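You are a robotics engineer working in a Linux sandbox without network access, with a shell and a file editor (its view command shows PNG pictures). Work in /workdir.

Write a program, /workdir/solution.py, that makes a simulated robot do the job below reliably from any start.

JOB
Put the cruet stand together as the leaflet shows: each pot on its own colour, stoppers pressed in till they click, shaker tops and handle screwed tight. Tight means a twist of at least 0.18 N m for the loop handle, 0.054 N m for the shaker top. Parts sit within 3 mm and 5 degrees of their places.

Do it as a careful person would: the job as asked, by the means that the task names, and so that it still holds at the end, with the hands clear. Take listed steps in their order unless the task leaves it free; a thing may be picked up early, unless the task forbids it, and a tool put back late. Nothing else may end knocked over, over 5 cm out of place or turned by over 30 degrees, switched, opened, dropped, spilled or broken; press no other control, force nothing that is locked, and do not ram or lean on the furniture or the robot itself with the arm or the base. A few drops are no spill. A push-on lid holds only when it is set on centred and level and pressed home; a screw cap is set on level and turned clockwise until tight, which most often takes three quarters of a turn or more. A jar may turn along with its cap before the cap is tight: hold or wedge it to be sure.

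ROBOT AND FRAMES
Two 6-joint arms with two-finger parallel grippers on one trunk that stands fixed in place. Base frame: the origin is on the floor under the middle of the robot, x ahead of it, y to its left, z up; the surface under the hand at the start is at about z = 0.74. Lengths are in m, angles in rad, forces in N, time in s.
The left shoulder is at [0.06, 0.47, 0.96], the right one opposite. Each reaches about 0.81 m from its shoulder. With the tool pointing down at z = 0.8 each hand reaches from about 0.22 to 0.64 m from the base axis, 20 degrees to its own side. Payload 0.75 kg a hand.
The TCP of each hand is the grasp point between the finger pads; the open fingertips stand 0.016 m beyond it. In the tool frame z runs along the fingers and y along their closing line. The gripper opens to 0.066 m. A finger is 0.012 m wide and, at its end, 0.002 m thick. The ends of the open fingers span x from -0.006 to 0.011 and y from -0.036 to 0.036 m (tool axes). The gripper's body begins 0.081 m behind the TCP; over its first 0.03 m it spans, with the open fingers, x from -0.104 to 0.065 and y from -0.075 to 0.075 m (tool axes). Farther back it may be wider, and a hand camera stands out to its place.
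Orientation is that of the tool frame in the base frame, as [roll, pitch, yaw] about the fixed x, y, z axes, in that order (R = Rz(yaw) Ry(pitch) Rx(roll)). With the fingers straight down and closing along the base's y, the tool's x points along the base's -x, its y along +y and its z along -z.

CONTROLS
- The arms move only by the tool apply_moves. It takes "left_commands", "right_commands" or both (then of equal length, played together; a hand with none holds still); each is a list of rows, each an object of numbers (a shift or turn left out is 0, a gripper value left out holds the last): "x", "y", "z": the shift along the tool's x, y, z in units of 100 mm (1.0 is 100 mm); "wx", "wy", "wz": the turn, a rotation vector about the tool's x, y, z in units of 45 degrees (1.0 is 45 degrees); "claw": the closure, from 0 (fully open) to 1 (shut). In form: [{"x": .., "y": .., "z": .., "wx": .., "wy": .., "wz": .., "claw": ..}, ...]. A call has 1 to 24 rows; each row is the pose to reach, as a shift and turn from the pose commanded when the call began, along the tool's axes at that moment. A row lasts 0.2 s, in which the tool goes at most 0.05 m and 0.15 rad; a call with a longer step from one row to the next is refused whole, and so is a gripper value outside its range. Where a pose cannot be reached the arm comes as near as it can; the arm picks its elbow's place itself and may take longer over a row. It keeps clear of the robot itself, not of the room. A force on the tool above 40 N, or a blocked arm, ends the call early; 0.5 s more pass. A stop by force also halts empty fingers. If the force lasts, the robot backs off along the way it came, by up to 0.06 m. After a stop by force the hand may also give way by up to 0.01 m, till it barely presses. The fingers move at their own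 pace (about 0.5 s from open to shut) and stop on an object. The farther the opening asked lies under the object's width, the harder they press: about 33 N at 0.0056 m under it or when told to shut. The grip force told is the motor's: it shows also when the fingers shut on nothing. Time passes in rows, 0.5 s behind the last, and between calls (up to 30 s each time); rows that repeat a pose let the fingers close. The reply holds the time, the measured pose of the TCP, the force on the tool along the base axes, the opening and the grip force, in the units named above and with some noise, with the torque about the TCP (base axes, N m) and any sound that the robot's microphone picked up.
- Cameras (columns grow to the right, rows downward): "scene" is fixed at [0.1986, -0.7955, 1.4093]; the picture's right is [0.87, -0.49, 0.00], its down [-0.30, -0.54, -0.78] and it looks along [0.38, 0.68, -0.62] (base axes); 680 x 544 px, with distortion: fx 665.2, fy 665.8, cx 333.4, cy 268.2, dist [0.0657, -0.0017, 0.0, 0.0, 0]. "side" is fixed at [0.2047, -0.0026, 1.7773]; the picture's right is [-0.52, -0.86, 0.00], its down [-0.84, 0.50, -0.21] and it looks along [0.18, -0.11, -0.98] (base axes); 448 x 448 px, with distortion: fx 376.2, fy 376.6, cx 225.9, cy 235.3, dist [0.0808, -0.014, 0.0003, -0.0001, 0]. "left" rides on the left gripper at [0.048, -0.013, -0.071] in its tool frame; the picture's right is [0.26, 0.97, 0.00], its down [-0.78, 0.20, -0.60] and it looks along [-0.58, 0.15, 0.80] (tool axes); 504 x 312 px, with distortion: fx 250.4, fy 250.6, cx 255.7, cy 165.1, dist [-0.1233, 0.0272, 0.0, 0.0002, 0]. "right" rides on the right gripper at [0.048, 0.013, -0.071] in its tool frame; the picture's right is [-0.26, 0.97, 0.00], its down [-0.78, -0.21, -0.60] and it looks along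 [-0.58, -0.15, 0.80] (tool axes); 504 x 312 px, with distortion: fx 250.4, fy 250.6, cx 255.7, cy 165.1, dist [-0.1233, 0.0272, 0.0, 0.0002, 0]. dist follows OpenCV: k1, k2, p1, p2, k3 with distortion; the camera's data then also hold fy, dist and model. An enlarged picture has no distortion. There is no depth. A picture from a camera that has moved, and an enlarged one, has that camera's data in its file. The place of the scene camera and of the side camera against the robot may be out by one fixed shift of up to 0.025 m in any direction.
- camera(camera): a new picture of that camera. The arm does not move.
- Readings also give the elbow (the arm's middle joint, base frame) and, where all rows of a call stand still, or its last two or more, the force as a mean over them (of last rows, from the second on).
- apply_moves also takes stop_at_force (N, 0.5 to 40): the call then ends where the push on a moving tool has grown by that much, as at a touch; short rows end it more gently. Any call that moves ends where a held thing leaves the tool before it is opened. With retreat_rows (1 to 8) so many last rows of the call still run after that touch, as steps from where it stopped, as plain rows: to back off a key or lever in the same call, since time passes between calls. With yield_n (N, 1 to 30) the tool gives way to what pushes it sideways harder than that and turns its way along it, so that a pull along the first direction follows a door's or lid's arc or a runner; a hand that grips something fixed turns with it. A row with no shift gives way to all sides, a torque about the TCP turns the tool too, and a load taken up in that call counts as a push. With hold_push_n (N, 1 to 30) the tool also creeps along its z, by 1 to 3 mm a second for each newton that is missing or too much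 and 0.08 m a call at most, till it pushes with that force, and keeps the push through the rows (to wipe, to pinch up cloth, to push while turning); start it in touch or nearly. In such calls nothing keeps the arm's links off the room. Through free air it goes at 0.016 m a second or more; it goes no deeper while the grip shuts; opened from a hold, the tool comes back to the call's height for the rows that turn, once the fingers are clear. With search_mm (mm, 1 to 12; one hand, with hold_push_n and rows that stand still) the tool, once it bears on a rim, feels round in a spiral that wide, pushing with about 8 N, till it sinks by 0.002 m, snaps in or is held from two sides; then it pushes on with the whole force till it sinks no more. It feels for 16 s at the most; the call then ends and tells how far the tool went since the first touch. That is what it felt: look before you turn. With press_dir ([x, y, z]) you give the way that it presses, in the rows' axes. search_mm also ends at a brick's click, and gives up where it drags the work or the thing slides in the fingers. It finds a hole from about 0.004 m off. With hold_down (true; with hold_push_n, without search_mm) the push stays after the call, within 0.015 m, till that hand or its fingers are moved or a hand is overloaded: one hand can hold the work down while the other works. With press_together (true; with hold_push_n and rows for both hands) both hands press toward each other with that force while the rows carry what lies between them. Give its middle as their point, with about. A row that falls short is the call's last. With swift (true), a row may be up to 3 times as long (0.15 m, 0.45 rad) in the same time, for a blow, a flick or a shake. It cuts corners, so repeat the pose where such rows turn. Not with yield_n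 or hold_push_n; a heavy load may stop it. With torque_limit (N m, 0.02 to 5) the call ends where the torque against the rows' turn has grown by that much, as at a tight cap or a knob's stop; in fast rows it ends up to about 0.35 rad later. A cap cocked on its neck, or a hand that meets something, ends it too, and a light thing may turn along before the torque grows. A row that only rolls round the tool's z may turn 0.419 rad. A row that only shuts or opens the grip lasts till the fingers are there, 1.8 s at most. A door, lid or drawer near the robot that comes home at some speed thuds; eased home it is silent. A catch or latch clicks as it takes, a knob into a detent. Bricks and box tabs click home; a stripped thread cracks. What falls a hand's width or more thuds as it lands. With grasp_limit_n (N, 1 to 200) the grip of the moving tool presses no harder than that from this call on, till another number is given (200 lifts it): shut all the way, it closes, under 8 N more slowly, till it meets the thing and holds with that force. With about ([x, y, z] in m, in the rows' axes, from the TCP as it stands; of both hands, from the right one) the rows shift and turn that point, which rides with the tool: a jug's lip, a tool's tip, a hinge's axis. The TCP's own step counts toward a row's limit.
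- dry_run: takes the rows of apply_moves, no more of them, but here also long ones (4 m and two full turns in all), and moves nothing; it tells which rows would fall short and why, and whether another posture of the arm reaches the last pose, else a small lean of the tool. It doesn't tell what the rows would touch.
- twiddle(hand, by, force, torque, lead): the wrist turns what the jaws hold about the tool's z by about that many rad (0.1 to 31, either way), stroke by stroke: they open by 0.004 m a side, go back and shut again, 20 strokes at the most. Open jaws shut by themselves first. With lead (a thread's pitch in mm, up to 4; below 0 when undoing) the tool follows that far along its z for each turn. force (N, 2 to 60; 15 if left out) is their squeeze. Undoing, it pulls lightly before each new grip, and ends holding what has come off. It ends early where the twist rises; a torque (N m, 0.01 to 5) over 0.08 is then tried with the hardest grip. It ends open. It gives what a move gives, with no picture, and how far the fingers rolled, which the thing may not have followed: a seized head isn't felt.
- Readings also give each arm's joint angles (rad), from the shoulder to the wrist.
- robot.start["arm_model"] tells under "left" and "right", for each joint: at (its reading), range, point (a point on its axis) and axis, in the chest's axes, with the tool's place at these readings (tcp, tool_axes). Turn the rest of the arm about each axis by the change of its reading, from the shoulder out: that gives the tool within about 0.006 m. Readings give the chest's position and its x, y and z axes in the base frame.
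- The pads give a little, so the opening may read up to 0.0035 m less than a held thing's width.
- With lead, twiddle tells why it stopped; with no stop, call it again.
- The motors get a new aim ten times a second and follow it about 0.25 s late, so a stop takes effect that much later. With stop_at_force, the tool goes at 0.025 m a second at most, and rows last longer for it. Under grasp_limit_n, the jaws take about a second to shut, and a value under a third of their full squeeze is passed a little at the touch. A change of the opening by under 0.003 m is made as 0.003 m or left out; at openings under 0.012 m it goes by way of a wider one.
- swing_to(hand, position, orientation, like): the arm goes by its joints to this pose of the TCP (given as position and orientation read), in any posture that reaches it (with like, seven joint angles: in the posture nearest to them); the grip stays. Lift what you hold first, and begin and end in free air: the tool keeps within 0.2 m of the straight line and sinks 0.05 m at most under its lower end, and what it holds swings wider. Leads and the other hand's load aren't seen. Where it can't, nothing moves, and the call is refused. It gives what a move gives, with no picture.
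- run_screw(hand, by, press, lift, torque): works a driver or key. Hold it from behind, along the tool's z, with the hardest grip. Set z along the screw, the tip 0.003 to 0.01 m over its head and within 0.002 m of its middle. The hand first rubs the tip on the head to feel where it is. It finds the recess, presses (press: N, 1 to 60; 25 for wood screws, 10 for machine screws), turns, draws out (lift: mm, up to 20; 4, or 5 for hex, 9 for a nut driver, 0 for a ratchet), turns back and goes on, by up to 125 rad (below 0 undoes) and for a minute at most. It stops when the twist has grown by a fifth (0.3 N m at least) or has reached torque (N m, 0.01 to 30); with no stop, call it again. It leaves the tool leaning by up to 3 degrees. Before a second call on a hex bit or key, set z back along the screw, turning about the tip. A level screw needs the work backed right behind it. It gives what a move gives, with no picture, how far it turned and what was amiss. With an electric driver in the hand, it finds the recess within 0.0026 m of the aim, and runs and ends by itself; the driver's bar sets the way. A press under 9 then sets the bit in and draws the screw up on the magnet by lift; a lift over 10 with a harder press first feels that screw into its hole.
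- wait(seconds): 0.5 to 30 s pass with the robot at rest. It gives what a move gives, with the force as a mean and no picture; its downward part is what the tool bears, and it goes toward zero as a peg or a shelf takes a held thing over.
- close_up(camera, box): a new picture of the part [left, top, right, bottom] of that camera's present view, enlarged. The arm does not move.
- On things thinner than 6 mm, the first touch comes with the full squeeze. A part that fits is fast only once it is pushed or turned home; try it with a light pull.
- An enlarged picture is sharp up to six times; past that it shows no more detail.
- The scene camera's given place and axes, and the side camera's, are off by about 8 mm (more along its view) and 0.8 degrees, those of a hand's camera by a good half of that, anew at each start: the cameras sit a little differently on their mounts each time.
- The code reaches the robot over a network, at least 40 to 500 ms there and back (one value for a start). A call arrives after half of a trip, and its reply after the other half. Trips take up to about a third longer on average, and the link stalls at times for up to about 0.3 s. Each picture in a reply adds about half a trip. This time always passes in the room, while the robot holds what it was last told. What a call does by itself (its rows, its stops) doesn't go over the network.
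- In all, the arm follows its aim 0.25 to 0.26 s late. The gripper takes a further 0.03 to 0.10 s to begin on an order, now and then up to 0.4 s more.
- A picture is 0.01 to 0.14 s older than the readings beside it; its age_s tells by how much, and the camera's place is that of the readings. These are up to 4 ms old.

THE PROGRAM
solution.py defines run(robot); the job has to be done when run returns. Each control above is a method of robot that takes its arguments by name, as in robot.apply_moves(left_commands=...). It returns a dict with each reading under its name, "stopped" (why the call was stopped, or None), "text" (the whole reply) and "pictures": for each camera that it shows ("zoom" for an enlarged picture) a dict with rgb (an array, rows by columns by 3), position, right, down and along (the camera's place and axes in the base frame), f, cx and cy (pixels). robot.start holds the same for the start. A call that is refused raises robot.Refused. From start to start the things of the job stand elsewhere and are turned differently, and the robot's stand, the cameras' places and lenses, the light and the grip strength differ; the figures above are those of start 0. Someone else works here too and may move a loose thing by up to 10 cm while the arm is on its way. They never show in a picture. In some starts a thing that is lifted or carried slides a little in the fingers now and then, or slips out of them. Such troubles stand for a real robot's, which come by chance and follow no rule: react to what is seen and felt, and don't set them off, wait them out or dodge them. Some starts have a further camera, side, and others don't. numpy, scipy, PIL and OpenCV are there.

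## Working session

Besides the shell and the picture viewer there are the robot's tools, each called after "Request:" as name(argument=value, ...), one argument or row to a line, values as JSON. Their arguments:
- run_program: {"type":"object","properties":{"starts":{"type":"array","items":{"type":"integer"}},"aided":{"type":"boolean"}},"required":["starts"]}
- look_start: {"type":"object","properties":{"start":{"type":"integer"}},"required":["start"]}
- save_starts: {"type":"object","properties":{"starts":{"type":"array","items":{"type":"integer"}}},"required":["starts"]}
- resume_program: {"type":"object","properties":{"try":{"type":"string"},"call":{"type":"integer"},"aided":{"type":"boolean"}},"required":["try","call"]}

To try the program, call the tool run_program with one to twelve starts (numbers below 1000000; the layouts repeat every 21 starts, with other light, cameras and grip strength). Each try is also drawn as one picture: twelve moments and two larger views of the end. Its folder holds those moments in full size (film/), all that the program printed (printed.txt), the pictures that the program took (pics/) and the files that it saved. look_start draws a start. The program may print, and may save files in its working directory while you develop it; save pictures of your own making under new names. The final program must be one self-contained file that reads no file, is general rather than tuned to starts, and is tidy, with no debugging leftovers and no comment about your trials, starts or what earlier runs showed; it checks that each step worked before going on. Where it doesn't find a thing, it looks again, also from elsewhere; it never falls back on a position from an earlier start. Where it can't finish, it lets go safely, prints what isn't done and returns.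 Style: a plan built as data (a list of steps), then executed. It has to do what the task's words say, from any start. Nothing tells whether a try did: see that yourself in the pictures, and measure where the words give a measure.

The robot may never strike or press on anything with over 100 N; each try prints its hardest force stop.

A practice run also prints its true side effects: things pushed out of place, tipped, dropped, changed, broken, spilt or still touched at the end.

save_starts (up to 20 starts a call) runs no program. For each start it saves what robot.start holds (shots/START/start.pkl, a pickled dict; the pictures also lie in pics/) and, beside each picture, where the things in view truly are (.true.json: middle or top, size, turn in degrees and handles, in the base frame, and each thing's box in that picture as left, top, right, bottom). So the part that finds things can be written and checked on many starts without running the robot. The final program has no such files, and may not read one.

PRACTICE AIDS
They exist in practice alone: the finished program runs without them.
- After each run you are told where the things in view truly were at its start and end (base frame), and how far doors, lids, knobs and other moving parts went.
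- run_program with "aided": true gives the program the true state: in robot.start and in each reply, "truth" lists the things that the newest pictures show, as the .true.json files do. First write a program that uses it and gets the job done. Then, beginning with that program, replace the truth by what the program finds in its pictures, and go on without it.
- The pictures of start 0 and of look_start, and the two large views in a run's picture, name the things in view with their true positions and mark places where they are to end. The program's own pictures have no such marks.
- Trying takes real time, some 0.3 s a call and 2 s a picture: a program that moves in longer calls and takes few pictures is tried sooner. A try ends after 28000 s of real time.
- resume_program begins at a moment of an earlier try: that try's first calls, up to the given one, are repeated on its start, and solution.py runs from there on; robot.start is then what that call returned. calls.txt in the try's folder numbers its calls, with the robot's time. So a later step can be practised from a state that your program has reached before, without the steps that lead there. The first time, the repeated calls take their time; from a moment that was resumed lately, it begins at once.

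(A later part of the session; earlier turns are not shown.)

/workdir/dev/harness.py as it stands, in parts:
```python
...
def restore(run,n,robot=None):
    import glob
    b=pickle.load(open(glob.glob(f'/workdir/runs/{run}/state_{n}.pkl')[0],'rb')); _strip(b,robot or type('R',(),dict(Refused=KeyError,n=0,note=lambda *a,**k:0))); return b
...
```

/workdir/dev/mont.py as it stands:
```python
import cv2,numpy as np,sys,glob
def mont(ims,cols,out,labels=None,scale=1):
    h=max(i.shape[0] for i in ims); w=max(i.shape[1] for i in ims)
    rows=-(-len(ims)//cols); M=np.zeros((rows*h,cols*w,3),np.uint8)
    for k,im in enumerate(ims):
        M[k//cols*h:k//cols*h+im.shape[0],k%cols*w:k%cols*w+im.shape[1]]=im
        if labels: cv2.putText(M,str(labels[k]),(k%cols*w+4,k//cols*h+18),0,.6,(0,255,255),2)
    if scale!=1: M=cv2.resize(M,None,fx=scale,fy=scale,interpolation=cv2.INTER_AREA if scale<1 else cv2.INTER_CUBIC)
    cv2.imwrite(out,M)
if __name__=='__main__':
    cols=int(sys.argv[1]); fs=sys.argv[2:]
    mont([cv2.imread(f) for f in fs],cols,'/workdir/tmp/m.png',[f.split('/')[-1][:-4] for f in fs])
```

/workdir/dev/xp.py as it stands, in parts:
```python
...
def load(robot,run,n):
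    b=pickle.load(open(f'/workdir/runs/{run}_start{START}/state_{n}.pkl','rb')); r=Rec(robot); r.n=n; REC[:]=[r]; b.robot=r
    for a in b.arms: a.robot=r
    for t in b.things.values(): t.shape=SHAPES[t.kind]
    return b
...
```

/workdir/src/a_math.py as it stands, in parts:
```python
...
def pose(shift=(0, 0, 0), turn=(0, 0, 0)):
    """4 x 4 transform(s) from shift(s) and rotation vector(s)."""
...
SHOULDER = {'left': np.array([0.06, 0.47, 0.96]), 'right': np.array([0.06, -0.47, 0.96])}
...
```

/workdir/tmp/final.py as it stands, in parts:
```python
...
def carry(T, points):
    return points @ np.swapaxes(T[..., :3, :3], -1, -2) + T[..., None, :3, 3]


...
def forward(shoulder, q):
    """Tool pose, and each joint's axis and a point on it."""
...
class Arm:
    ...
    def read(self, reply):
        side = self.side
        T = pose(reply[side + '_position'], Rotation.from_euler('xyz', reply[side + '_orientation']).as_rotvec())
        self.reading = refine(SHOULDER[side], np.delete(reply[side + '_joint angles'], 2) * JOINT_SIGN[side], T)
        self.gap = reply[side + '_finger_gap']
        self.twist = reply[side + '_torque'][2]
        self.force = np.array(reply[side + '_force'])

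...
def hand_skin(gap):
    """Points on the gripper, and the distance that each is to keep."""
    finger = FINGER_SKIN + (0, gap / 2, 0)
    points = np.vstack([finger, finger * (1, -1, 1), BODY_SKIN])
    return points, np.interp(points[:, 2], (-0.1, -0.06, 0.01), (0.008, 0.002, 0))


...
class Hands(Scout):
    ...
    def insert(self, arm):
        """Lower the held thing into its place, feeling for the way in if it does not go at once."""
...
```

View /workdir/tmp/m.png

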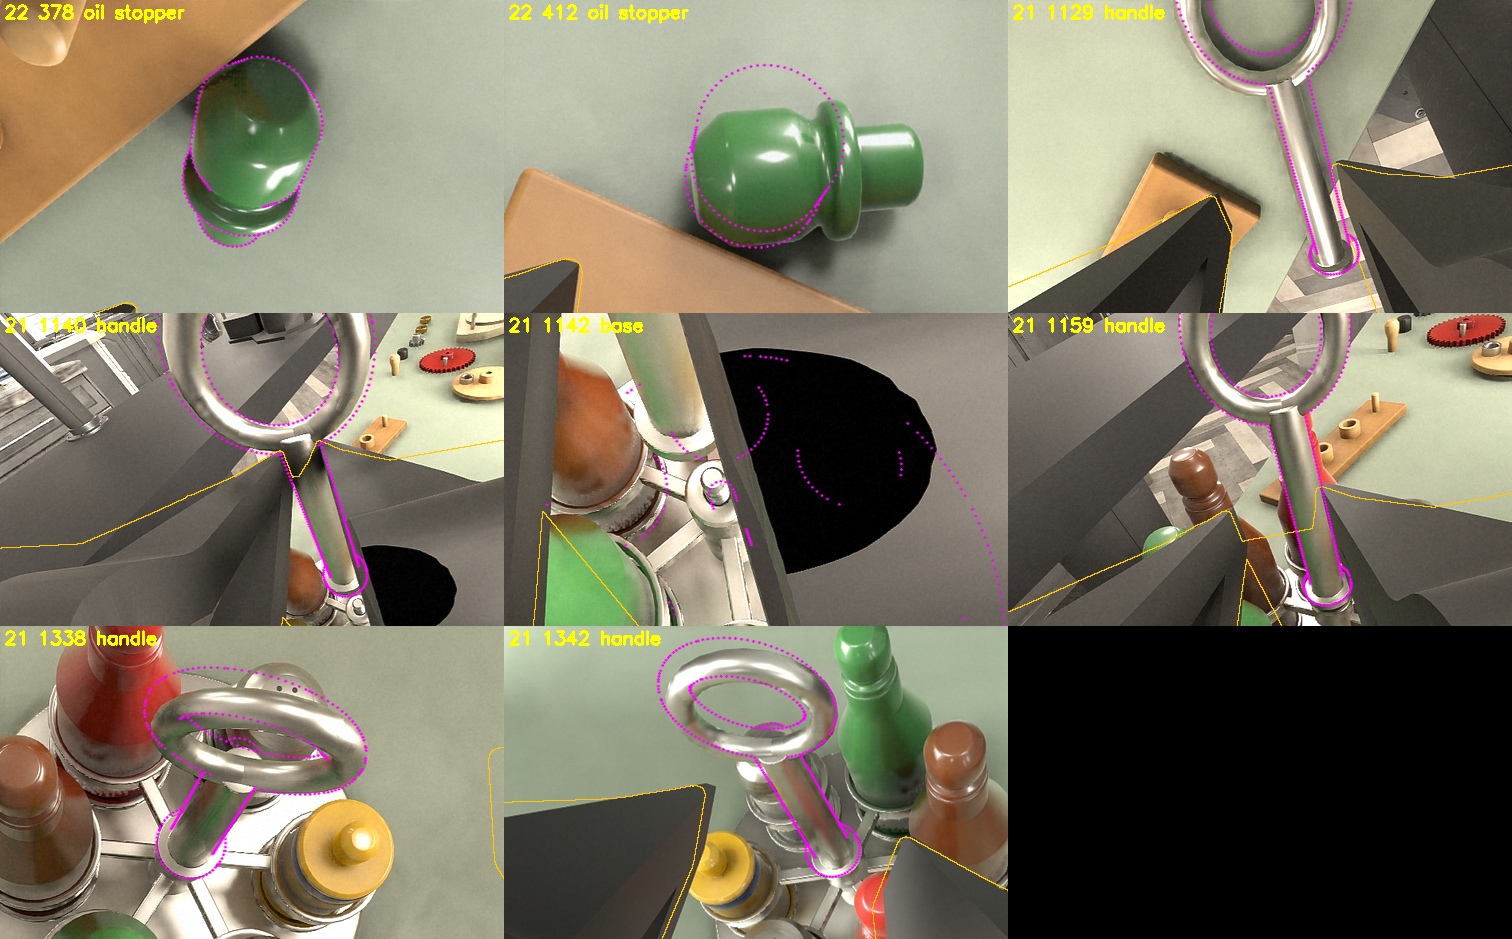

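```bash
cd /workdir && cat > tmp/q.py <<'EOF'
import sys; sys.path[:0]=['/workdir/dev']
from dv import *
L=[l for l in rec.read(sys.argv[1]) if l[0]!='note' and 'refused' not in l[2]]
for i in range(int(sys.argv[2]),int(sys.argv[3])):
    name,k,r=L[i]
    if name!='apply_moves': continue
    h='left' if 'left_commands' in k else 'right'
    print(i,h,np.array(r[h+'_position'])*1e3,r[h+'_force'],r[h+'_torque'],np.array(r[h+'_joint angles']),r[h+'_elbow'],[x for x in r['text'].split('\n') if not x.startswith(('left','right','chest','clock','stopped'))])
EOF
python3 tmp/q.py 024_start26 595 605; sed -n '/TROUBLE Trouble(.the salt/,$p' runs/024_start26/log.txt | cut -c1-170 | head -24; echo; sed -n '/== fit vinegar cruet/,/== fit vinegar stopper/p' runs/024_start28/log.txt | grep -v "push\|press\|sits"| cut -c1-170
```

```text
595 left [328.9  -5.7 844.8] [0.5, -0.5, 0.2] [-0.02, 0.03, -0.02] [ 1.27  0.67  0.    1.46 -0.84  0.92 -1.43] [0.128, 0.2478, 1.1589] []
596 left [329.   -5.4 832.2] [0.8, -0.6, 1.2] [0.05, 0.02, 0.02] [ 1.27  0.69  0.    1.47 -0.86  0.9  -1.4 ] [0.1291, 0.2431, 1.1531] []
597 left [328.8  -5.  820. ] [-0.1, -0.4, 3.2] [0.03, 0.37, -0.08] [ 1.27  0.71  0.    1.48 -0.88  0.88 -1.37] [0.1311, 0.239, 1.1479] []
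598 left [328.8  -5.  819.7] [-0.9, 2.4, 4.0] [-0.01, 0.71, -0.15] [ 1.27  0.71  0.    1.48 -0.88  0.88 -1.37] [0.1311, 0.239, 1.1479] []
599 left [328.7  -2.  818.8] [2.9, -3.3, 0.3] [-0.21, 0.25, 0.14] [ 1.27  0.71  0.    1.48 -0.86  0.89 -1.38] [0.1311, 0.239, 1.1479] []
600 left [328.7  -2.1 818.8] [3.0, -4.8, -0.2] [-0.03, 0.09, 0.11] [ 1.27  0.71  0.    1.48 -0.86  0.89 -1.38] [0.1311, 0.239, 1.1479] []
601 left [328.6  -2.2 818.6] [1.1, -2.5, 1.7] [0.03, 0.19, 0.11] [ 1.27  0.71  0.    1.48 -0.86  0.89 -1.38] [0.1311, 0.239, 1.1479] []
602 left [328.6  -2.2 818.4] [2.2, -2.6, 2.1] [0.08, 0.45, 0.16] [ 1.27  0.71  0.    1.48 -0.86  0.89 -1.38] [0.1311, 0.239, 1.1479] []
603 left [329.   -1.6 829.8] [3.0, -3.2, -4.2] [-0.22, -0.1, -0.06] [ 1.27  0.69  0.    1.47 -0.84  0.91 -1.42] [0.13, 0.243, 1.1531] []
604 left [330.5  -4.8 854.5] [-0.4, 0.8, -3.4] [-0.06, -0.04, -0.02] [ 1.27  0.65  0.    1.46 -0.83  0.93 -1.44] [0.128, 0.251, 1.1619] []
[732 1071] TROUBLE Trouble('the salt shaker does not go in')
[737 1079] in_hand salt shaker sup 0.45 share 0.89  [ 5.17 -1.51  3.74] [-1.05 -3.03 -0.09] | sup 0.47 share 0.87  [-14.18   3.55   0.5 ] [ 5.98 15.31 -0.19] |
[740 1081] in_hand salt shaker sup 0.50 share 0.89  [ 1.6  -0.35  0.46] [-0.41 -1.8   0.2 ] | sup 0.28 share 0.88  [-16.87   6.64  -5.84] [ 5.82 15.88 -0.35] |
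[748 1090] measure salt shaker sup 0.07 share 1.00  [-7.19 -3.84 -0.17] [0.18 0.46 0.02]
[748 1090] TROUBLE Lost('the salt shaker is not where it was expected')
[752 1093] search 0 missing ['salt shaker'] doubtful [('second top', np.float64(0.42), True)]
[771 1129]   found salt shaker 0.61 [623.37  93.1  770.04] 0
[771 1129] search 1 missing ['second top'] doubtful []
[782 1150] search 2 missing ['second top'] doubtful []
[794 1173] search 3 missing ['second top'] doubtful []
[805 1189] search 4 missing ['second top'] doubtful []
[816 1207] search 5 missing ['second top'] doubtful []
[827 1226] search 6 missing ['second top'] doubtful []
[840 1252] TROUBLE Trouble('the second top is nowhere to be seen')
[844 1257] search 0 missing ['second top'] doubtful []
[855 1273] search 1 missing ['second top'] doubtful []
[865 1284] search 2 missing ['second top'] doubtful []
[876 1302] search 3 missing ['second top'] doubtful []
[886 1314] search 4 missing ['second top'] doubtful []
[898 1335] search 5 missing ['second top'] doubtful []
[910 1358] search 6 missing ['second top'] doubtful []
[922 1381] TROUBLE Trouble('the second top is nowhere to be seen')
[926 1386] search 0 missing ['second top'] doubtful []
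[937 1406] search 1 missing ['second top'] doubtful []

[401 593] == fit vinegar cruet
[401 593] plan vinegar cruet direct 0.3 pick 0.0 put 0.1
[406 604] measure vinegar cruet sup 0.75 share 0.91  [-0.05  1.08  0.32] [-0.14 -0.06  0.  ]
[408 605] review
[412 610] take vinegar cruet right miss [0.59 0.66 0.12] gap 21.4 of 38 at [1.18 0.97 8.98] tilt 10 q [ 32.  22. 103. -11.  49.  60.] [-1.4  1.   7.8]
[413 611] TROUBLE Lost('the vinegar cruet is not where it was expected')
[414 612]     STOPPED left stopped in row 1 (right hand): the held thing left the tool; the commanded pose is now the measured one [ 0.3  0.1 -0.2]
[417 615] search 0 missing ['vinegar cruet'] doubtful [('second top', np.float64(0.37), True)]
[434 642]   found vinegar cruet 0.59 [ 445.09 -267.34  794.51] 1
[434 642]   found second top 0.40 [313.79 195.07 749.98] 0
[434 642] search 1 missing [] doubtful [('second top', np.float64(0.4), False)]
[445 671]   found second top 0.40 [313.79 195.07 749.98] 0
[445 671] search 2 missing [] doubtful [('second top', np.float64(0.4), False)]
[445 671] plan vinegar cruet direct 0.3 pick 0.0 put 0.1
[451 686] measure vinegar cruet sup 0.74 share 0.93  [-1.67  1.46 -0.15] [-0.38 -0.49 -0.07]
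[453 688] review
[459 694] take vinegar cruet right miss [-1.03  0.43  0.35] gap 21.6 of 38 at [ 2.5  -0.31  9.27] tilt 10 q [ 32.  23. 102. -10.  50.  59.] [-4.7 -2.   3.8]
[463 702] in_hand vinegar cruet sup 0.78 share 0.60  [-1.   0.7  0.6] [-0.07 -0.04  0.53] | sup 0.78 share 0.60  [-1.01  0.69  0.68] [-0.1  -0.07  0.54] |
[465 704] measure gallery sup 0.64 share 0.20  [-1.47 -2.19 -0.2 ] [ 0.03 -0.12  0.13]
[469 709] probe [0. 0. 0.] miss [-0.08 -0.57 -1.72] at [-0.47 -0.41 -5.22] [ 0.2 -0.6 -0.2]
[473 713]   down [-3.32 -1.29  0.86] [ 0.2 -1.9  0.6]
[479 719] measure vinegar cruet sup 0.78 share 0.82  [-2.24 -0.96  1.29] [-0.28 -0.02 -0.57]
[479 719] == fit sauce cruet
[479 719] plan sauce cruet direct 2.1 pick 1.1 put 0.0
[484 730] measure sauce cruet sup 0.70 share 0.98  [-1.32  0.04  1.09] [-0.05  0.12  0.07]
[486 731] review liner 0.79/1.0
[490 736] take sauce cruet right miss [ 0.12 -0.86  0.03] gap 21.0 of 38 at [-0.43  1.12  8.52] tilt 50 q [ 28.  60.  48.  24.  25. 151.] [-1.8 -1.   1.2]
[494 743] in_hand sauce cruet sup 0.68 share 0.39  [0.94 0.17 1.52] [ 0.23 -0.3   1.04] | sup 0.46 share 0.40  [1.15 2.69 0.75] [ 1.05 -2.03 -0.12] |
[496 744] measure gallery sup 0.29 share 0.09  [-2.41  2.61  0.38] [ 0.04  0.05 -0.28]
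[504 753] probe [0. 0. 0.] miss [-0.55 -0.18  0.96] at [ 2.21 -0.35 -8.26] [1.3 0.4 0.9]
[506 756]   down [0.83 0.49 1.46] [ 0.7 -0.7  0.9]
[512 762] measure sauce cruet sup 0.79 share 0.75  [ 0.63 -0.69  2.1 ] [ 0.19 -1.04  1.02]
[512 762] == fit oil stopper
[512 762] plan oil stopper direct 2.4 pick 0.2 put 0.1
[517 773] measure oil stopper sup 0.04 share 1.00  [ -3.43 -12.22   1.18] [-0.33 -0.04 -0.01]
[517 773] TROUBLE Lost('the oil stopper is not where it was expected')
[521 778] search 0 missing ['oil stopper'] doubtful [('second top', np.float64(0.4), True)]
[537 806]   found second top 0.34 [313.8  195.39 750.3 ] 0
[537 806]   found oil stopper 0.43 [446.28  35.6  757.38] 0
[537 806] search 1 missing [] doubtful [('oil stopper', np.float64(0.43), True), ('second top', np.float64(0.34), False)]
[545 830]   found second top 0.34 [313.8  195.39 750.3 ] 0
[545 830]   found oil stopper 0.28 [442.64  33.2  757.26] 0
[545 830] search 2 missing [] doubtful [('oil stopper', np.float64(0.28), False), ('second top', np.float64(0.34), False)]
[545 830] plan oil stopper direct 2.1 pick 0.3 put 0.1
[549 838] measure oil stopper sup 0.22 share 1.00  [ 0.66 -0.07 -0.  ] [0.   0.02 0.02]
[549 838] TROUBLE Lost('the oil stopper is not where it was expected')
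[553 842] search 0 missing ['oil stopper'] doubtful [('second top', np.float64(0.34), True)]
[571 881]   found second top 0.33 [314.06 195.7  749.98] 1
[571 881] search 1 missing ['oil stopper'] doubtful [('second top', np.float64(0.33), False)]
[582 902]   found second top 0.33 [314.06 195.7  749.98] 1
[582 902] search 2 missing ['oil stopper'] doubtful [('second top', np.float64(0.33), False)]
[594 929]   found second top 0.37 [314.31 195.61 750.03] 1
[594 929] search 3 missing ['oil stopper'] doubtful [('second top', np.float64(0.37), False)]
[605 950]   found second top 0.37 [314.31 195.61 750.03] 1
[605 950] search 4 missing ['oil stopper'] doubtful [('second top', np.float64(0.37), False)]
[617 970]   found second top 0.37 [314.31 195.61 750.03] 1
[617 970]   found oil stopper 0.30 [444.5   37.81 757.61] 0
[617 970] search 5 missing [] doubtful [('oil stopper', np.float64(0.3), True), ('second top', np.float64(0.37), False)]
[625 994]   found second top 0.37 [314.31 195.61 750.03] 1
[625 994] search 6 missing ['oil stopper'] doubtful [('second top', np.float64(0.37), False)]
[636 1015]   found second top 0.37 [314.31 195.61 750.03] 1
[636 1015] TROUBLE Trouble('the oil stopper is nowhere to be seen')
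[640 1022] search 0 missing ['oil stopper'] doubtful [('second top', np.float64(0.37), True)]
[656 1046]   found second top 0.36 [313.7  195.42 750.13] 1
[656 1046]   found oil stopper 0.38 [444.3   33.82 756.98] 1
[656 1046] search 1 missing [] doubtful [('oil stopper', np.float64(0.38), True), ('second top', np.float64(0.36), False)]
[664 1065]   found second top 0.36 [313.7  195.42 750.13] 1
[664 1065]   found oil stopper 0.65 [443.38  25.44 749.84] 93
[664 1065] search 2 missing [] doubtful [('second top', np.float64(0.36), False)]
[664 1065] plan oil stopper direct 3.9 pick 0.4 put 0.1
[670 1082] measure oil stopper sup 0.80 share 1.00  [0.04 1.69 0.12] [-0.05 -0.3  -0.01]
[672 1084] review base 0.60/0.3 vinegar stopper 0.76/0.9 first top 0.58/1.0
[676 1088] take oil stopper left miss [-0.77 -0.22  0.09] gap 18.2 of 36 at [ 1.34 -1.21 12.68] tilt 60 q [-39.  52.  71. -39.  47.  85.] [-4.   3.3  0.6]
[680 1096] in_hand oil stopper sup 0.82 share 0.49  [0.67 0.59 0.5 ] [ 0.14 -0.93  0.05] | sup 0.82 share 0.47  [1.17 0.33 0.75] [ 0.03 -2.68  0.01] |
[682 1098] measure oil cruet sup 0.87 share 0.39  [0.55 0.87 0.3 ] [-0.16  0.83  0.01]
[689 1106] probe [0. 0. 0.] miss [ 0.39  1.49 -1.61] at [ 0.88 -1.55 -6.1 ] [-3.1  4.3  4.9]
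[694 1112]   down [-0.3   1.35  3.7 ] [ 1.2 -2.  16. ]
[700 1118] measure oil stopper sup 0.85 share 0.87  [-0.37  0.53  2.62] [-0.19  0.96  0.15]
[709 1142] inspect oil stopper [('0.69', array([-1.9 , -0.31,  1.02]), '0.7'), ('0.56', array([-1.41,  0.64,  4.2 ]), '0.7')]
[709 1142] == click oil stopper
[720 1160]     HEARD snap
[722 1163] == fit vinegar stopper
```

```bash
cd /workdir; sed -n '/== fit first top/,$p' runs/024_start28/log.txt | grep -v "stroke\|idle" | cut -c1-170 | tail -42; grep "found.* top" runs/024_start26/log.txt | head -5; ls runs/024_start26/film; OMP_NUM_THREADS=1 python3 dev/fits.py 024_start28 "second top" 024_start26 590:592 659:661 737:748
```

```text
[1005 1544] review handle 0.66/0.5
[1009 1549] take second top left miss [ 24.44  14.94 -71.88] gap 51.7 of 52 at [-23.92  -1.18  85.73] tilt 40 q [-72.  25. 114.  47.  61.  47.] [-1.  -1.   3.7]
[1011 1551] TROUBLE Lost('the second top is not where it was expected')
[1015 1555] search 0 missing ['second top'] doubtful []
[1026 1572] search 1 missing ['second top'] doubtful []
[1038 1595] search 2 missing ['second top'] doubtful []
[1049 1615] search 3 missing ['second top'] doubtful []
[1060 1632] search 4 missing ['second top'] doubtful []
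[1071 1648] search 5 missing ['second top'] doubtful []
[1081 1662]   found second top 0.50 [313.45 195.33 749.96] 1
[1081 1662] search 6 missing [] doubtful []
[1081 1662] plan second top direct 5.6 pick 0.1 put 0.2
[1086 1673] measure second top sup 0.63 share 1.00  [ 1.81  0.88 -0.04] [-0.01  0.15 -0.07]
[1088 1674] review handle 0.66/0.4
[1092 1679] take second top left miss [ 29.03  16.98 -72.19] gap 51.7 of 52 at [-20.47  -0.65  89.19] tilt 40 q [-73.  25. 114.  46.  61.  47.] [0.  0.3 3.5]
[1094 1681] TROUBLE Lost('the second top is not where it was expected')
[1098 1685] search 0 missing ['second top'] doubtful []
[1109 1700]   found second top 0.50 [313.58 194.92 750.12] 0
[1109 1700] search 1 missing [] doubtful []
[1109 1700] plan second top direct 5.8 pick 0.1 put 0.2
[1114 1714] measure second top sup 0.68 share 1.00  [1.57 1.23 0.51] [-0.02  0.22  0.03]
[1116 1715] review
[1120 1719] take second top left miss [ 36.49  22.89 -69.89] gap 51.7 of 52 at [-10.29  -1.5   93.76] tilt 40 q [-74.  26. 113.  45.  62.  47.] [-0.1 -0.4  3.8]
[1122 1722] TROUBLE Lost('the second top is not where it was expected')
[1126 1725] search 0 missing ['second top'] doubtful []
[1136 1740]   found second top 0.41 [314.3  195.35 749.46] 0
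[1136 1740] search 1 missing [] doubtful [('second top', np.float64(0.41), True)]
[1144 1760] search 2 missing ['second top'] doubtful []
[1155 1781] search 3 missing ['second top'] doubtful []
[1165 1794] search 4 missing ['second top'] doubtful []
[1175 1807] search 5 missing ['second top'] doubtful []
[1187 1830] search 6 missing ['second top'] doubtful []
[1198 1849] TROUBLE Trouble('the second top is nowhere to be seen')
[1202 1854] search 0 missing ['second top'] doubtful []
[1213 1870]   found second top 0.47 [313.62 195.19 750.16] 0
[1213 1870] search 1 missing [] doubtful []
[1213 1870] plan second top direct 7.6 pick 0.1 put 0.2
[1213 1870]   staged 7.6 False
[1218 1884] measure second top sup 0.67 share 1.00  [1.33 0.83 0.32] [-0.05  0.23 -0.11]
[1220 1885] review
[1224 1889] take second top left miss [ 36.43  20.02 -70.21] gap 51.7 of 52 at [-11.64   0.79  93.06] tilt 40 q [-74.  25. 114.  45.  61.  47.] [-0.3 -0.4  1.8]
[1226 1892] TROUBLE Lost('the second top is not where it was expected')
[105 151]   found first top 0.47 [ 300.8  -120.35  750.28] 1
[105 151]   found second top 0.42 [ 318.15 -282.22  750.34] 1
[168 328]   found second top 0.42 [ 318.38 -284.08  750.02] 0
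[179 353]   found second top 0.42 [ 318.38 -284.08  750.02] 0
00_0s.png
01_34s.png
02_89s.png
03_136s.png
04_257s.png
05_363s.png
06_559s.png
07_764s.png
08_945s.png
09_1104s.png
10_1358s.png
11_1525s.png
```

View /workdir/tmp/m.png

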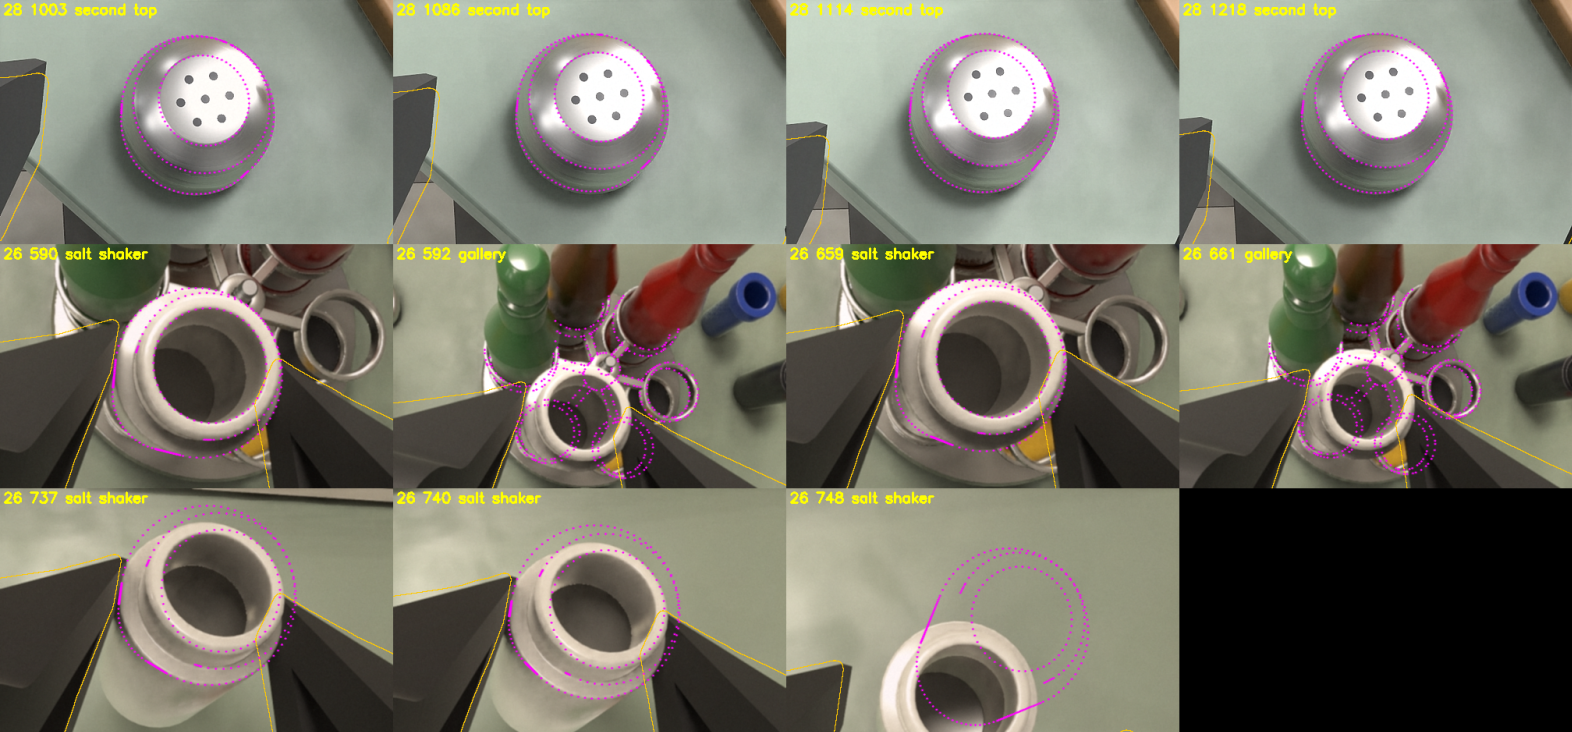

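```bash
cd /workdir && python3 tmp/q.py 024_start28 1000 1012; python3 - <<'EOF'
import sys; sys.path[:0]=['/workdir/dev']
from dv import *
import glob,collections,re
C=collections.Counter()
for run in glob.glob('runs/024*'):
    for i,(name,k,r) in enumerate([l for l in rec.read(run[5:]) if l[0]!='note']):
        if 'refused' in r: print(run,i,r['refused']); continue
        for x in r.get('text','').split('\n'):
            if not x.startswith(('left','right','chest','clock','stopped')) and name in('apply_moves','wait'): C[(run[-2:],re.sub(r'[\d.]+','#',x)[:200])]+=1
for k,v in C.most_common(): print(v,k)
EOF
python3 dev/mont.py 2 runs/024_start26/film/08_945s.png runs/024_start28/film/11*.png
```

```text
1000 left [286.2 179.5 874.4] [-0.3, -0.8, 1.4] [0.03, 0.03, 0.08] [ 1.26  0.34  0.    1.96 -0.75  1.19 -0.84] [0.1081, 0.322, 1.2238] []
1001 left [287.3 180.2 833. ] [0.0, -0.8, 1.6] [0.1, 0.05, 0.02] [ 1.26  0.43  0.    1.98 -0.8   1.1  -0.74] [0.115, 0.2992, 1.2072] []
1006 left [287.6 180.4 832.2] [0.6, -0.2, 2.5] [-0.01, 0.18, 0.0] [ 1.26  0.43  0.    1.98 -0.8   1.1  -0.74] [0.115, 0.2992, 1.2072] []
1007 left [287.6 180.4 832. ] [-0.4, 0.2, 3.9] [-0.09, 0.26, 0.03] [ 1.26  0.43  0.    1.98 -0.8   1.1  -0.74] [0.115, 0.298, 1.2068] []
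1008 left [287.6 180.4 831.9] [-0.5, -1.2, 3.5] [-0.13, 0.26, 0.02] [ 1.26  0.43  0.    1.99 -0.8   1.1  -0.74] [0.115, 0.298, 1.2068] []
1009 left [287.6 180.4 831.9] [-1.0, -1.0, 3.7] [-0.17, 0.3, 0.08] [ 1.26  0.43  0.    1.99 -0.8   1.1  -0.74] [0.115, 0.298, 1.2068] []
1010 left [287.6 180.5 831.8] [-0.4, -0.7, 3.4] [-0.15, 0.35, 0.07] [ 1.26  0.43  0.    1.99 -0.8   1.1  -0.74] [0.115, 0.298, 1.2068] []
1011 left [283.7 183.1 860. ] [0.4, -0.2, -2.1] [-0.1, 0.03, -0.05] [ 1.26  0.36  0.    1.98 -0.76  1.16 -0.81] [0.1091, 0.3159, 1.2189] []
3 ('26', 'heard: snap')
3 ('21', 'heard: snap')
3 ('28', 'heard: snap')
```

View /workdir/tmp/m.png

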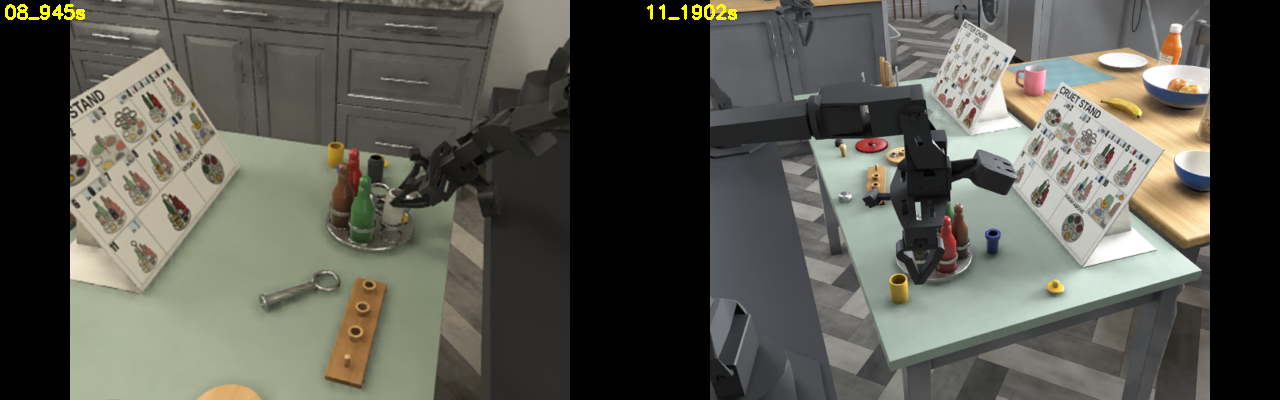

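```bash
cd /workdir && cat > tmp/q2.py <<'EOF'
import sys; sys.path[:0]=['/workdir/dev']
from harness import *; import rec
for run,st,n in (('024_start26',574,598),('024_start28',None,1008)):
    import glob
    st=st or max(int(f.split('_')[-1][:-4]) for f in glob.glob(f'runs/{run}/state_*') if int(f.split('_')[-1][:-4])<n)
    b=restore(run,st); L=[l for l in rec.read(run) if l[0]!='note']; a=b.arms[0]; a.read(L[n][2])
    T=a.tool; print(run,T.round(3)); print(forward(a.shoulder,a.q)[2].round(3))
    P=carry(T,BODY_SKIN); k=np.argsort(P[:,0]+P[:,2])[:6]; print(np.hstack([BODY_SKIN[k],P[k]]).round(3))
    k=np.argsort(P[:,2])[:4]; print(np.hstack([BODY_SKIN[k],P[k]]).round(3))
EOF
OMP_NUM_THREADS=1 python3 tmp/q2.py; ls shots/0/pics shots/5/pics; python3 dev/mont.py 3 shots/0/pics/*side.png shots/[1-9]/pics/*scene.png
```

```text
024_start26 [[ 0.76 -0.08  0.65  0.33]
 [-0.06 -1.   -0.06 -0.01]
 [ 0.65  0.   -0.76  0.82]
 [ 0.    0.    0.    1.  ]]
[[ 0.06  0.47  0.96]
 [ 0.06  0.47  0.96]
 [ 0.13  0.24  1.15]
 [ 0.2   0.01  0.97]
 [ 0.2   0.01  0.97]
 [ 0.33 -0.01  0.82]]
[[-0.1   0.02 -0.08  0.2  -0.02  0.82]
 [-0.1   0.   -0.08  0.2   0.01  0.82]
 [-0.1   0.02 -0.1   0.18 -0.02  0.83]
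 [-0.1  -0.02 -0.08  0.2   0.03  0.82]
 [-0.1   0.02 -0.13  0.17 -0.02  0.85]
 [-0.1  -0.02 -0.1   0.18  0.03  0.83]]
[[-0.1  -0.02 -0.08  0.2   0.03  0.82]
 [-0.1   0.   -0.08  0.2   0.01  0.82]
 [-0.1   0.02 -0.08  0.2  -0.02  0.82]
 [-0.08 -0.02 -0.08  0.22  0.03  0.83]]
024_start28 [[ 0.66  0.5   0.57  0.28]
 [ 0.38 -0.87  0.32  0.18]
 [ 0.65  0.01 -0.76  0.83]
 [ 0.    0.    0.    1.  ]]
[[0.06 0.47 0.96]
 [0.06 0.47 0.96]
 [0.11 0.3  1.21]
 [0.17 0.11 0.98]
 [0.17 0.11 0.98]
 [0.28 0.18 0.83]]
[[-0.1  -0.02 -0.08  0.16  0.13  0.82]
 [-0.1  -0.02 -0.1   0.14  0.12  0.84]
 [-0.1  -0.02 -0.13  0.13  0.12  0.86]
 [-0.1   0.   -0.08  0.17  0.11  0.82]
 [-0.1   0.02 -0.08  0.18  0.09  0.82]
 [-0.08 -0.02 -0.08  0.17  0.14  0.84]]
[[-0.1  -0.02 -0.08  0.16  0.13  0.82]
 [-0.1   0.   -0.08  0.17  0.11  0.82]
 [-0.1   0.02 -0.08  0.18  0.09  0.82]
 [-0.08 -0.02 -0.08  0.17  0.14  0.84]]
shots/0/pics:
000_left.json
000_left.png
000_left.true.json
000_right.json
000_right.png
000_right.true.json
000_scene.json
000_scene.png
000_scene.true.json
000_side.json
000_side.png
000_side.true.json

shots/5/pics:
000_left.json
000_left.png
000_left.true.json
000_right.json
000_right.png
000_right.true.json
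000_scene.json
000_scene.png
000_scene.true.json
000_side.json
000_side.png
000_side.true.json
```

View /workdir/tmp/m.png

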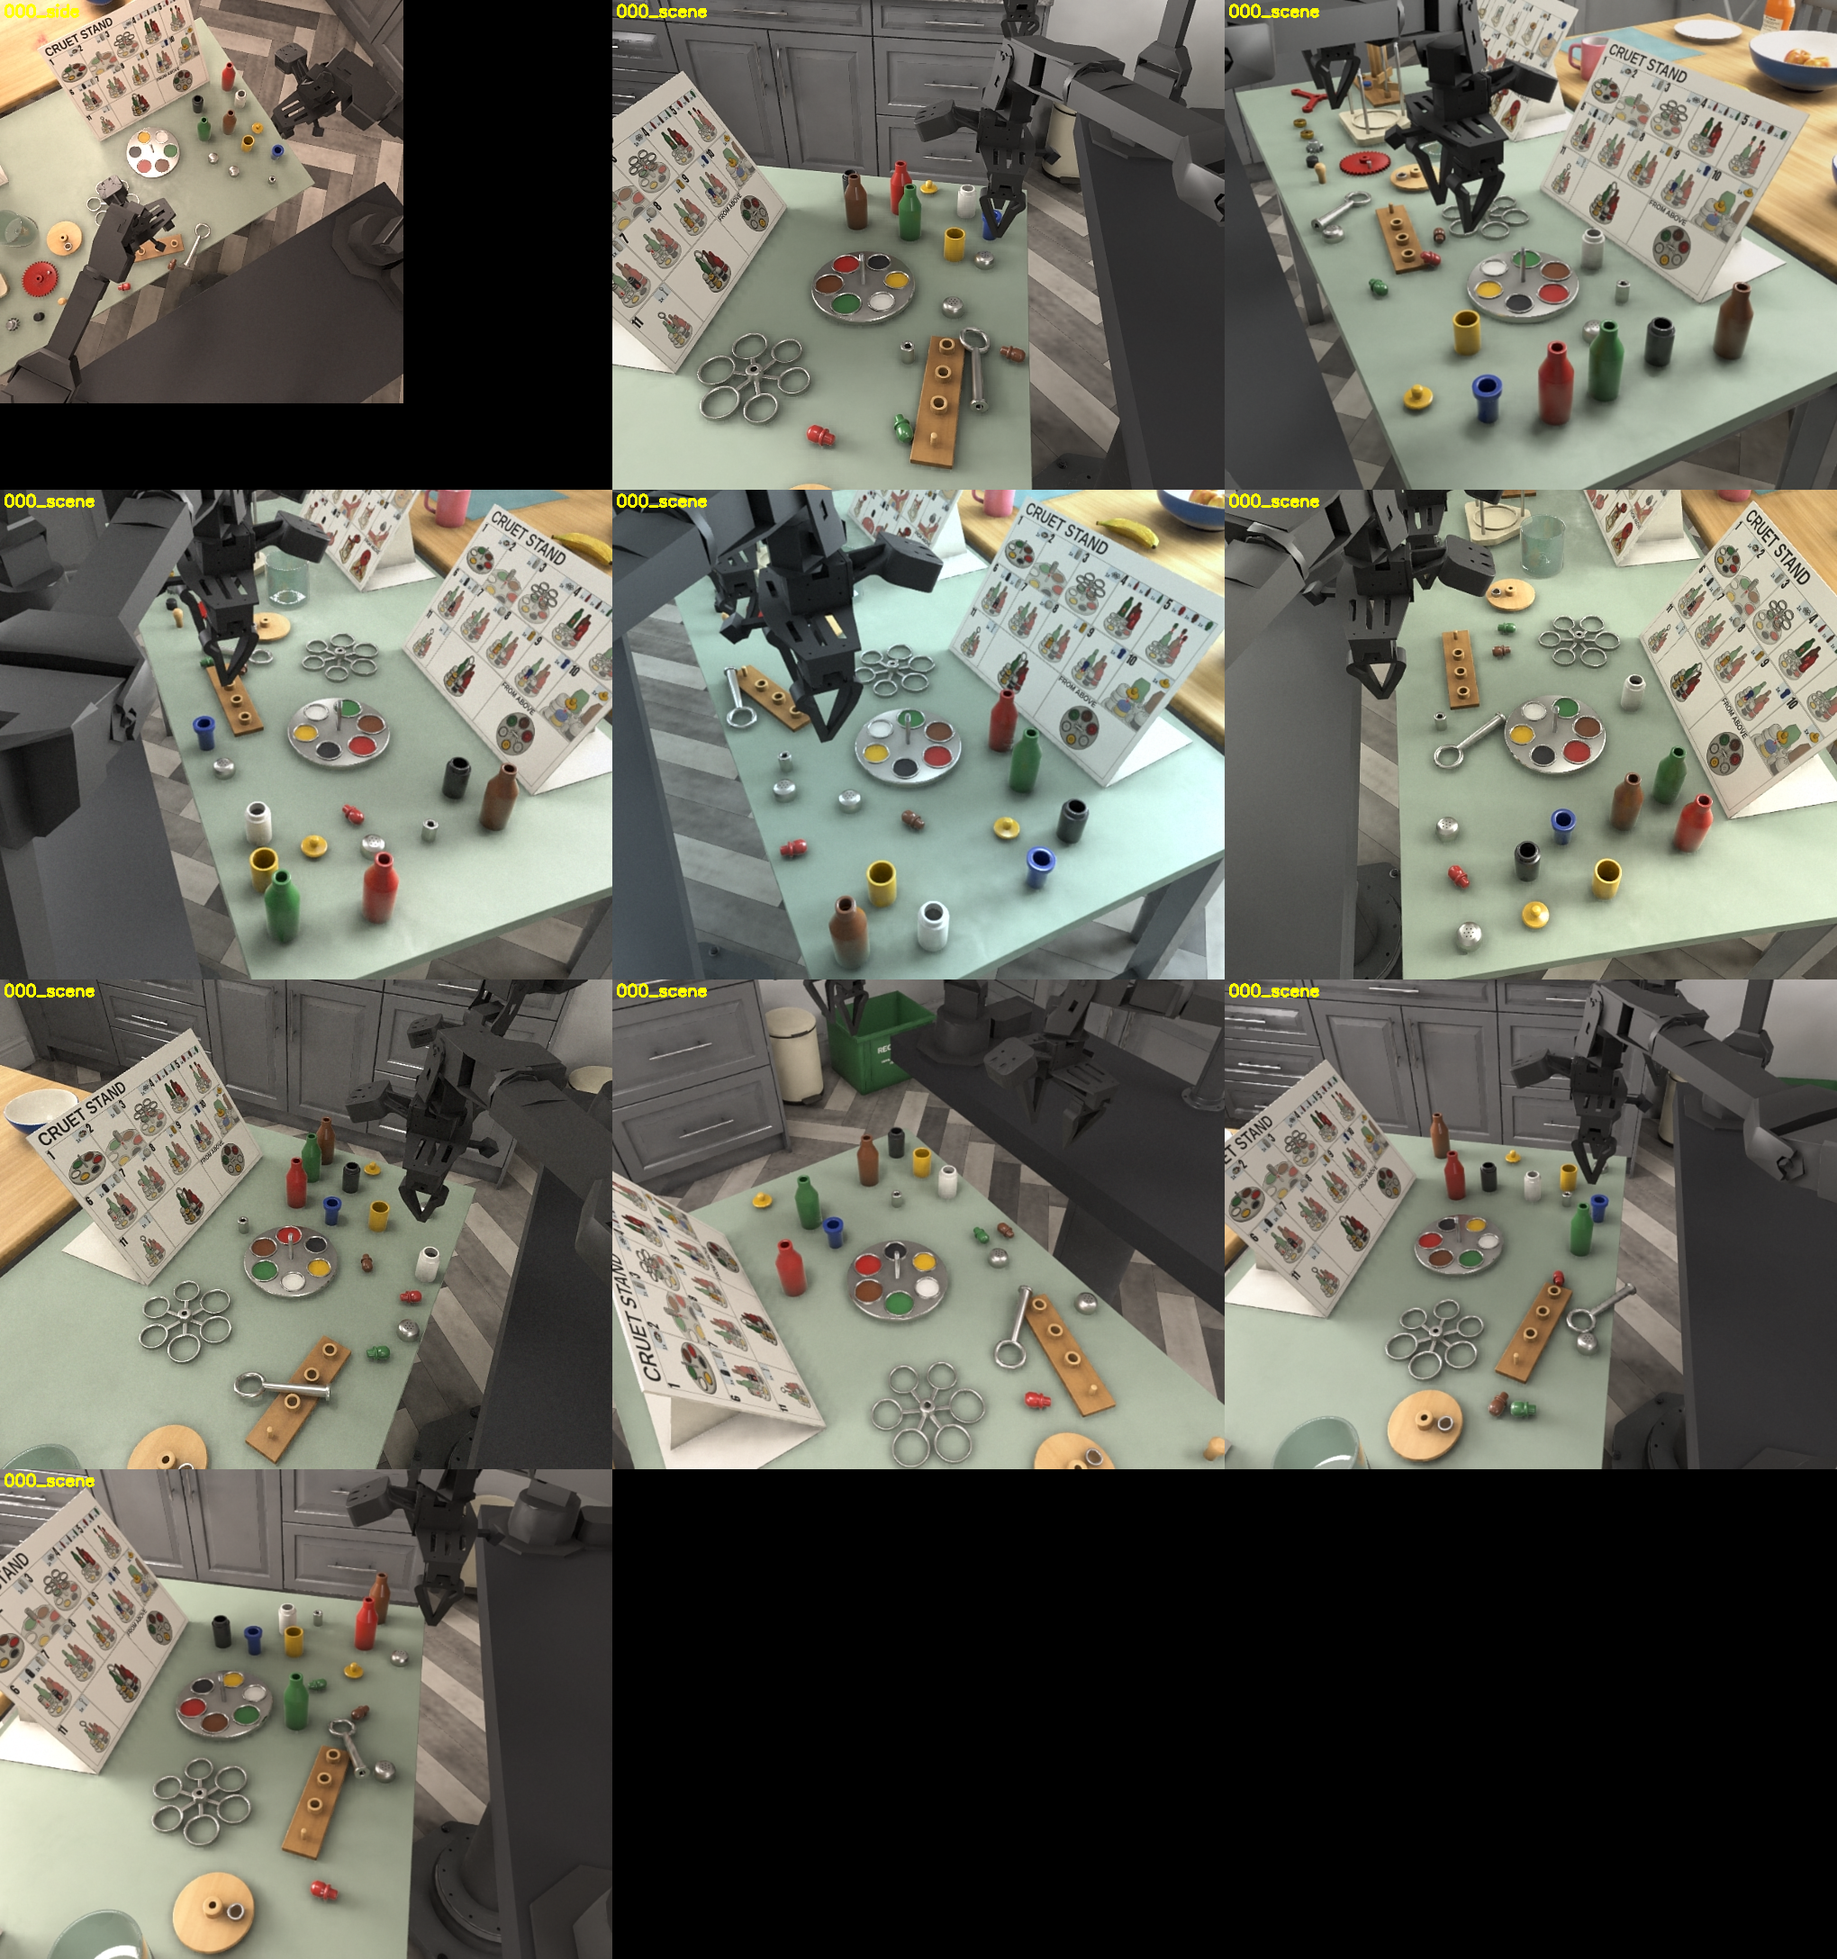

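```bash
cd /workdir && cat > tmp/q3.py <<'EOF'
import json,numpy as np,cv2
E={(1,'scene'):[(527,131),(598,544)],(7,'scene'):[(310.5,59),(679,269)],(0,'side'):[(98.5,447.6),(417,201)],(9,'scene'):[(532,45),(556,544)],(8,'scene'):[(497,122),(544,544)]}
A=[];b=[]
for (s,c),pts in E.items():
    j=json.load(open(f'shots/{s}/pics/000_{c}.json')); K=np.array([[j['f'],0,j['cx']],[0,j.get('fy',j['f']),j['cy']],[0,0,1]]); R=np.array([j['right'],j['down'],j['along']])
    for u in cv2.undistortPoints(np.array(pts,float)[:,None],K,np.array(j['dist'],float))[:,0]:
        d=np.r_[u,1]@R; n=np.array([d[2],-d[0]]); n/=np.linalg.norm(n); A.append(n); b.append(n@np.array(j['position'])[[0,2]])
x=np.linalg.lstsq(np.array(A),np.array(b),rcond=None)[0]; print(x,(np.array(A)@x-b).round(3))
EOF
python3 tmp/q3.py
python3 - <<'EOF'
import cv2
a=cv2.imread('/workdir/shots/3/pics/000_scene.png')[:260,130:420]; b=cv2.imread('/workdir/shots/4/pics/000_scene.png')[:290,130:450]; c=cv2.imread('/workdir/runs/024_start28/film/11_1902s.png')
import sys; sys.path.insert(0,'/workdir/dev'); from mont import mont
import json,numpy as np,pickle
from a_math import * if False else None
EOF
cat > tmp/q4.py <<'EOF'
import sys; sys.path[:0]=['/workdir/dev']
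from dv import *; from e_plan import *; import json
ims=[]
for s,h in ((3,'right'),(4,'right'),(1,'right'),(6,'right'),(7,'left'),(2,'right')):
    st=__import__('pickle').load(open(f'shots/{s}/start.pkl','rb')); p=st['pictures']['scene']; im=p['rgb'][:,:,::-1].copy(); im=np.clip((im/255.)**.6*255,0,255).astype(np.uint8)
    K=np.array([[p['f'],0,p['cx']],[0,p.get('fy',p['f']),p['cy']],[0,0,1]]); R=np.array([p['right'],p['down'],p['along']])
    best=None
    for h in SHOULDER:
        T=pose(st[h+'_position'],Rotation.from_euler('xyz',st[h+'_orientation']).as_rotvec())
        uv=cv2.projectPoints((carry(T,hand_skin(.066)[0])-p['position'])@R.T,np.zeros(3),np.zeros(3),K,np.array(p['dist'],float))[0][:,0]
        sc=((uv>0)&(uv<(680,544))).all(1).mean()+.001*np.ptp(uv[:,0])
        if best is None or sc>best[0]: best=sc,uv
    uv=best[1]; c=uv[-70:].mean(0); M=np.array([[1.6,0,250-1.6*c[0]],[0,1.6,220-1.6*c[1]]]); im=cv2.warpAffine(im,M,(500,500))
    for u in uv@M[:,:2].T+M[:,2]: cv2.circle(im,tuple(int(a) for a in u),2,(255,0,255),-1)
    ims.append(im)
mont(ims,3,'tmp/m.png')
EOF
OMP_NUM_THREADS=1 python3 tmp/q4.py
```

```text
[0.17600526 0.87743624] [-0.004  0.013  0.025 -0.032 -0.063  0.024  0.009  0.027  0.007 -0.009]  File "<stdin>", line 5
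    from a_math import * if False else None
                         ^^
SyntaxError: invalid syntax
```

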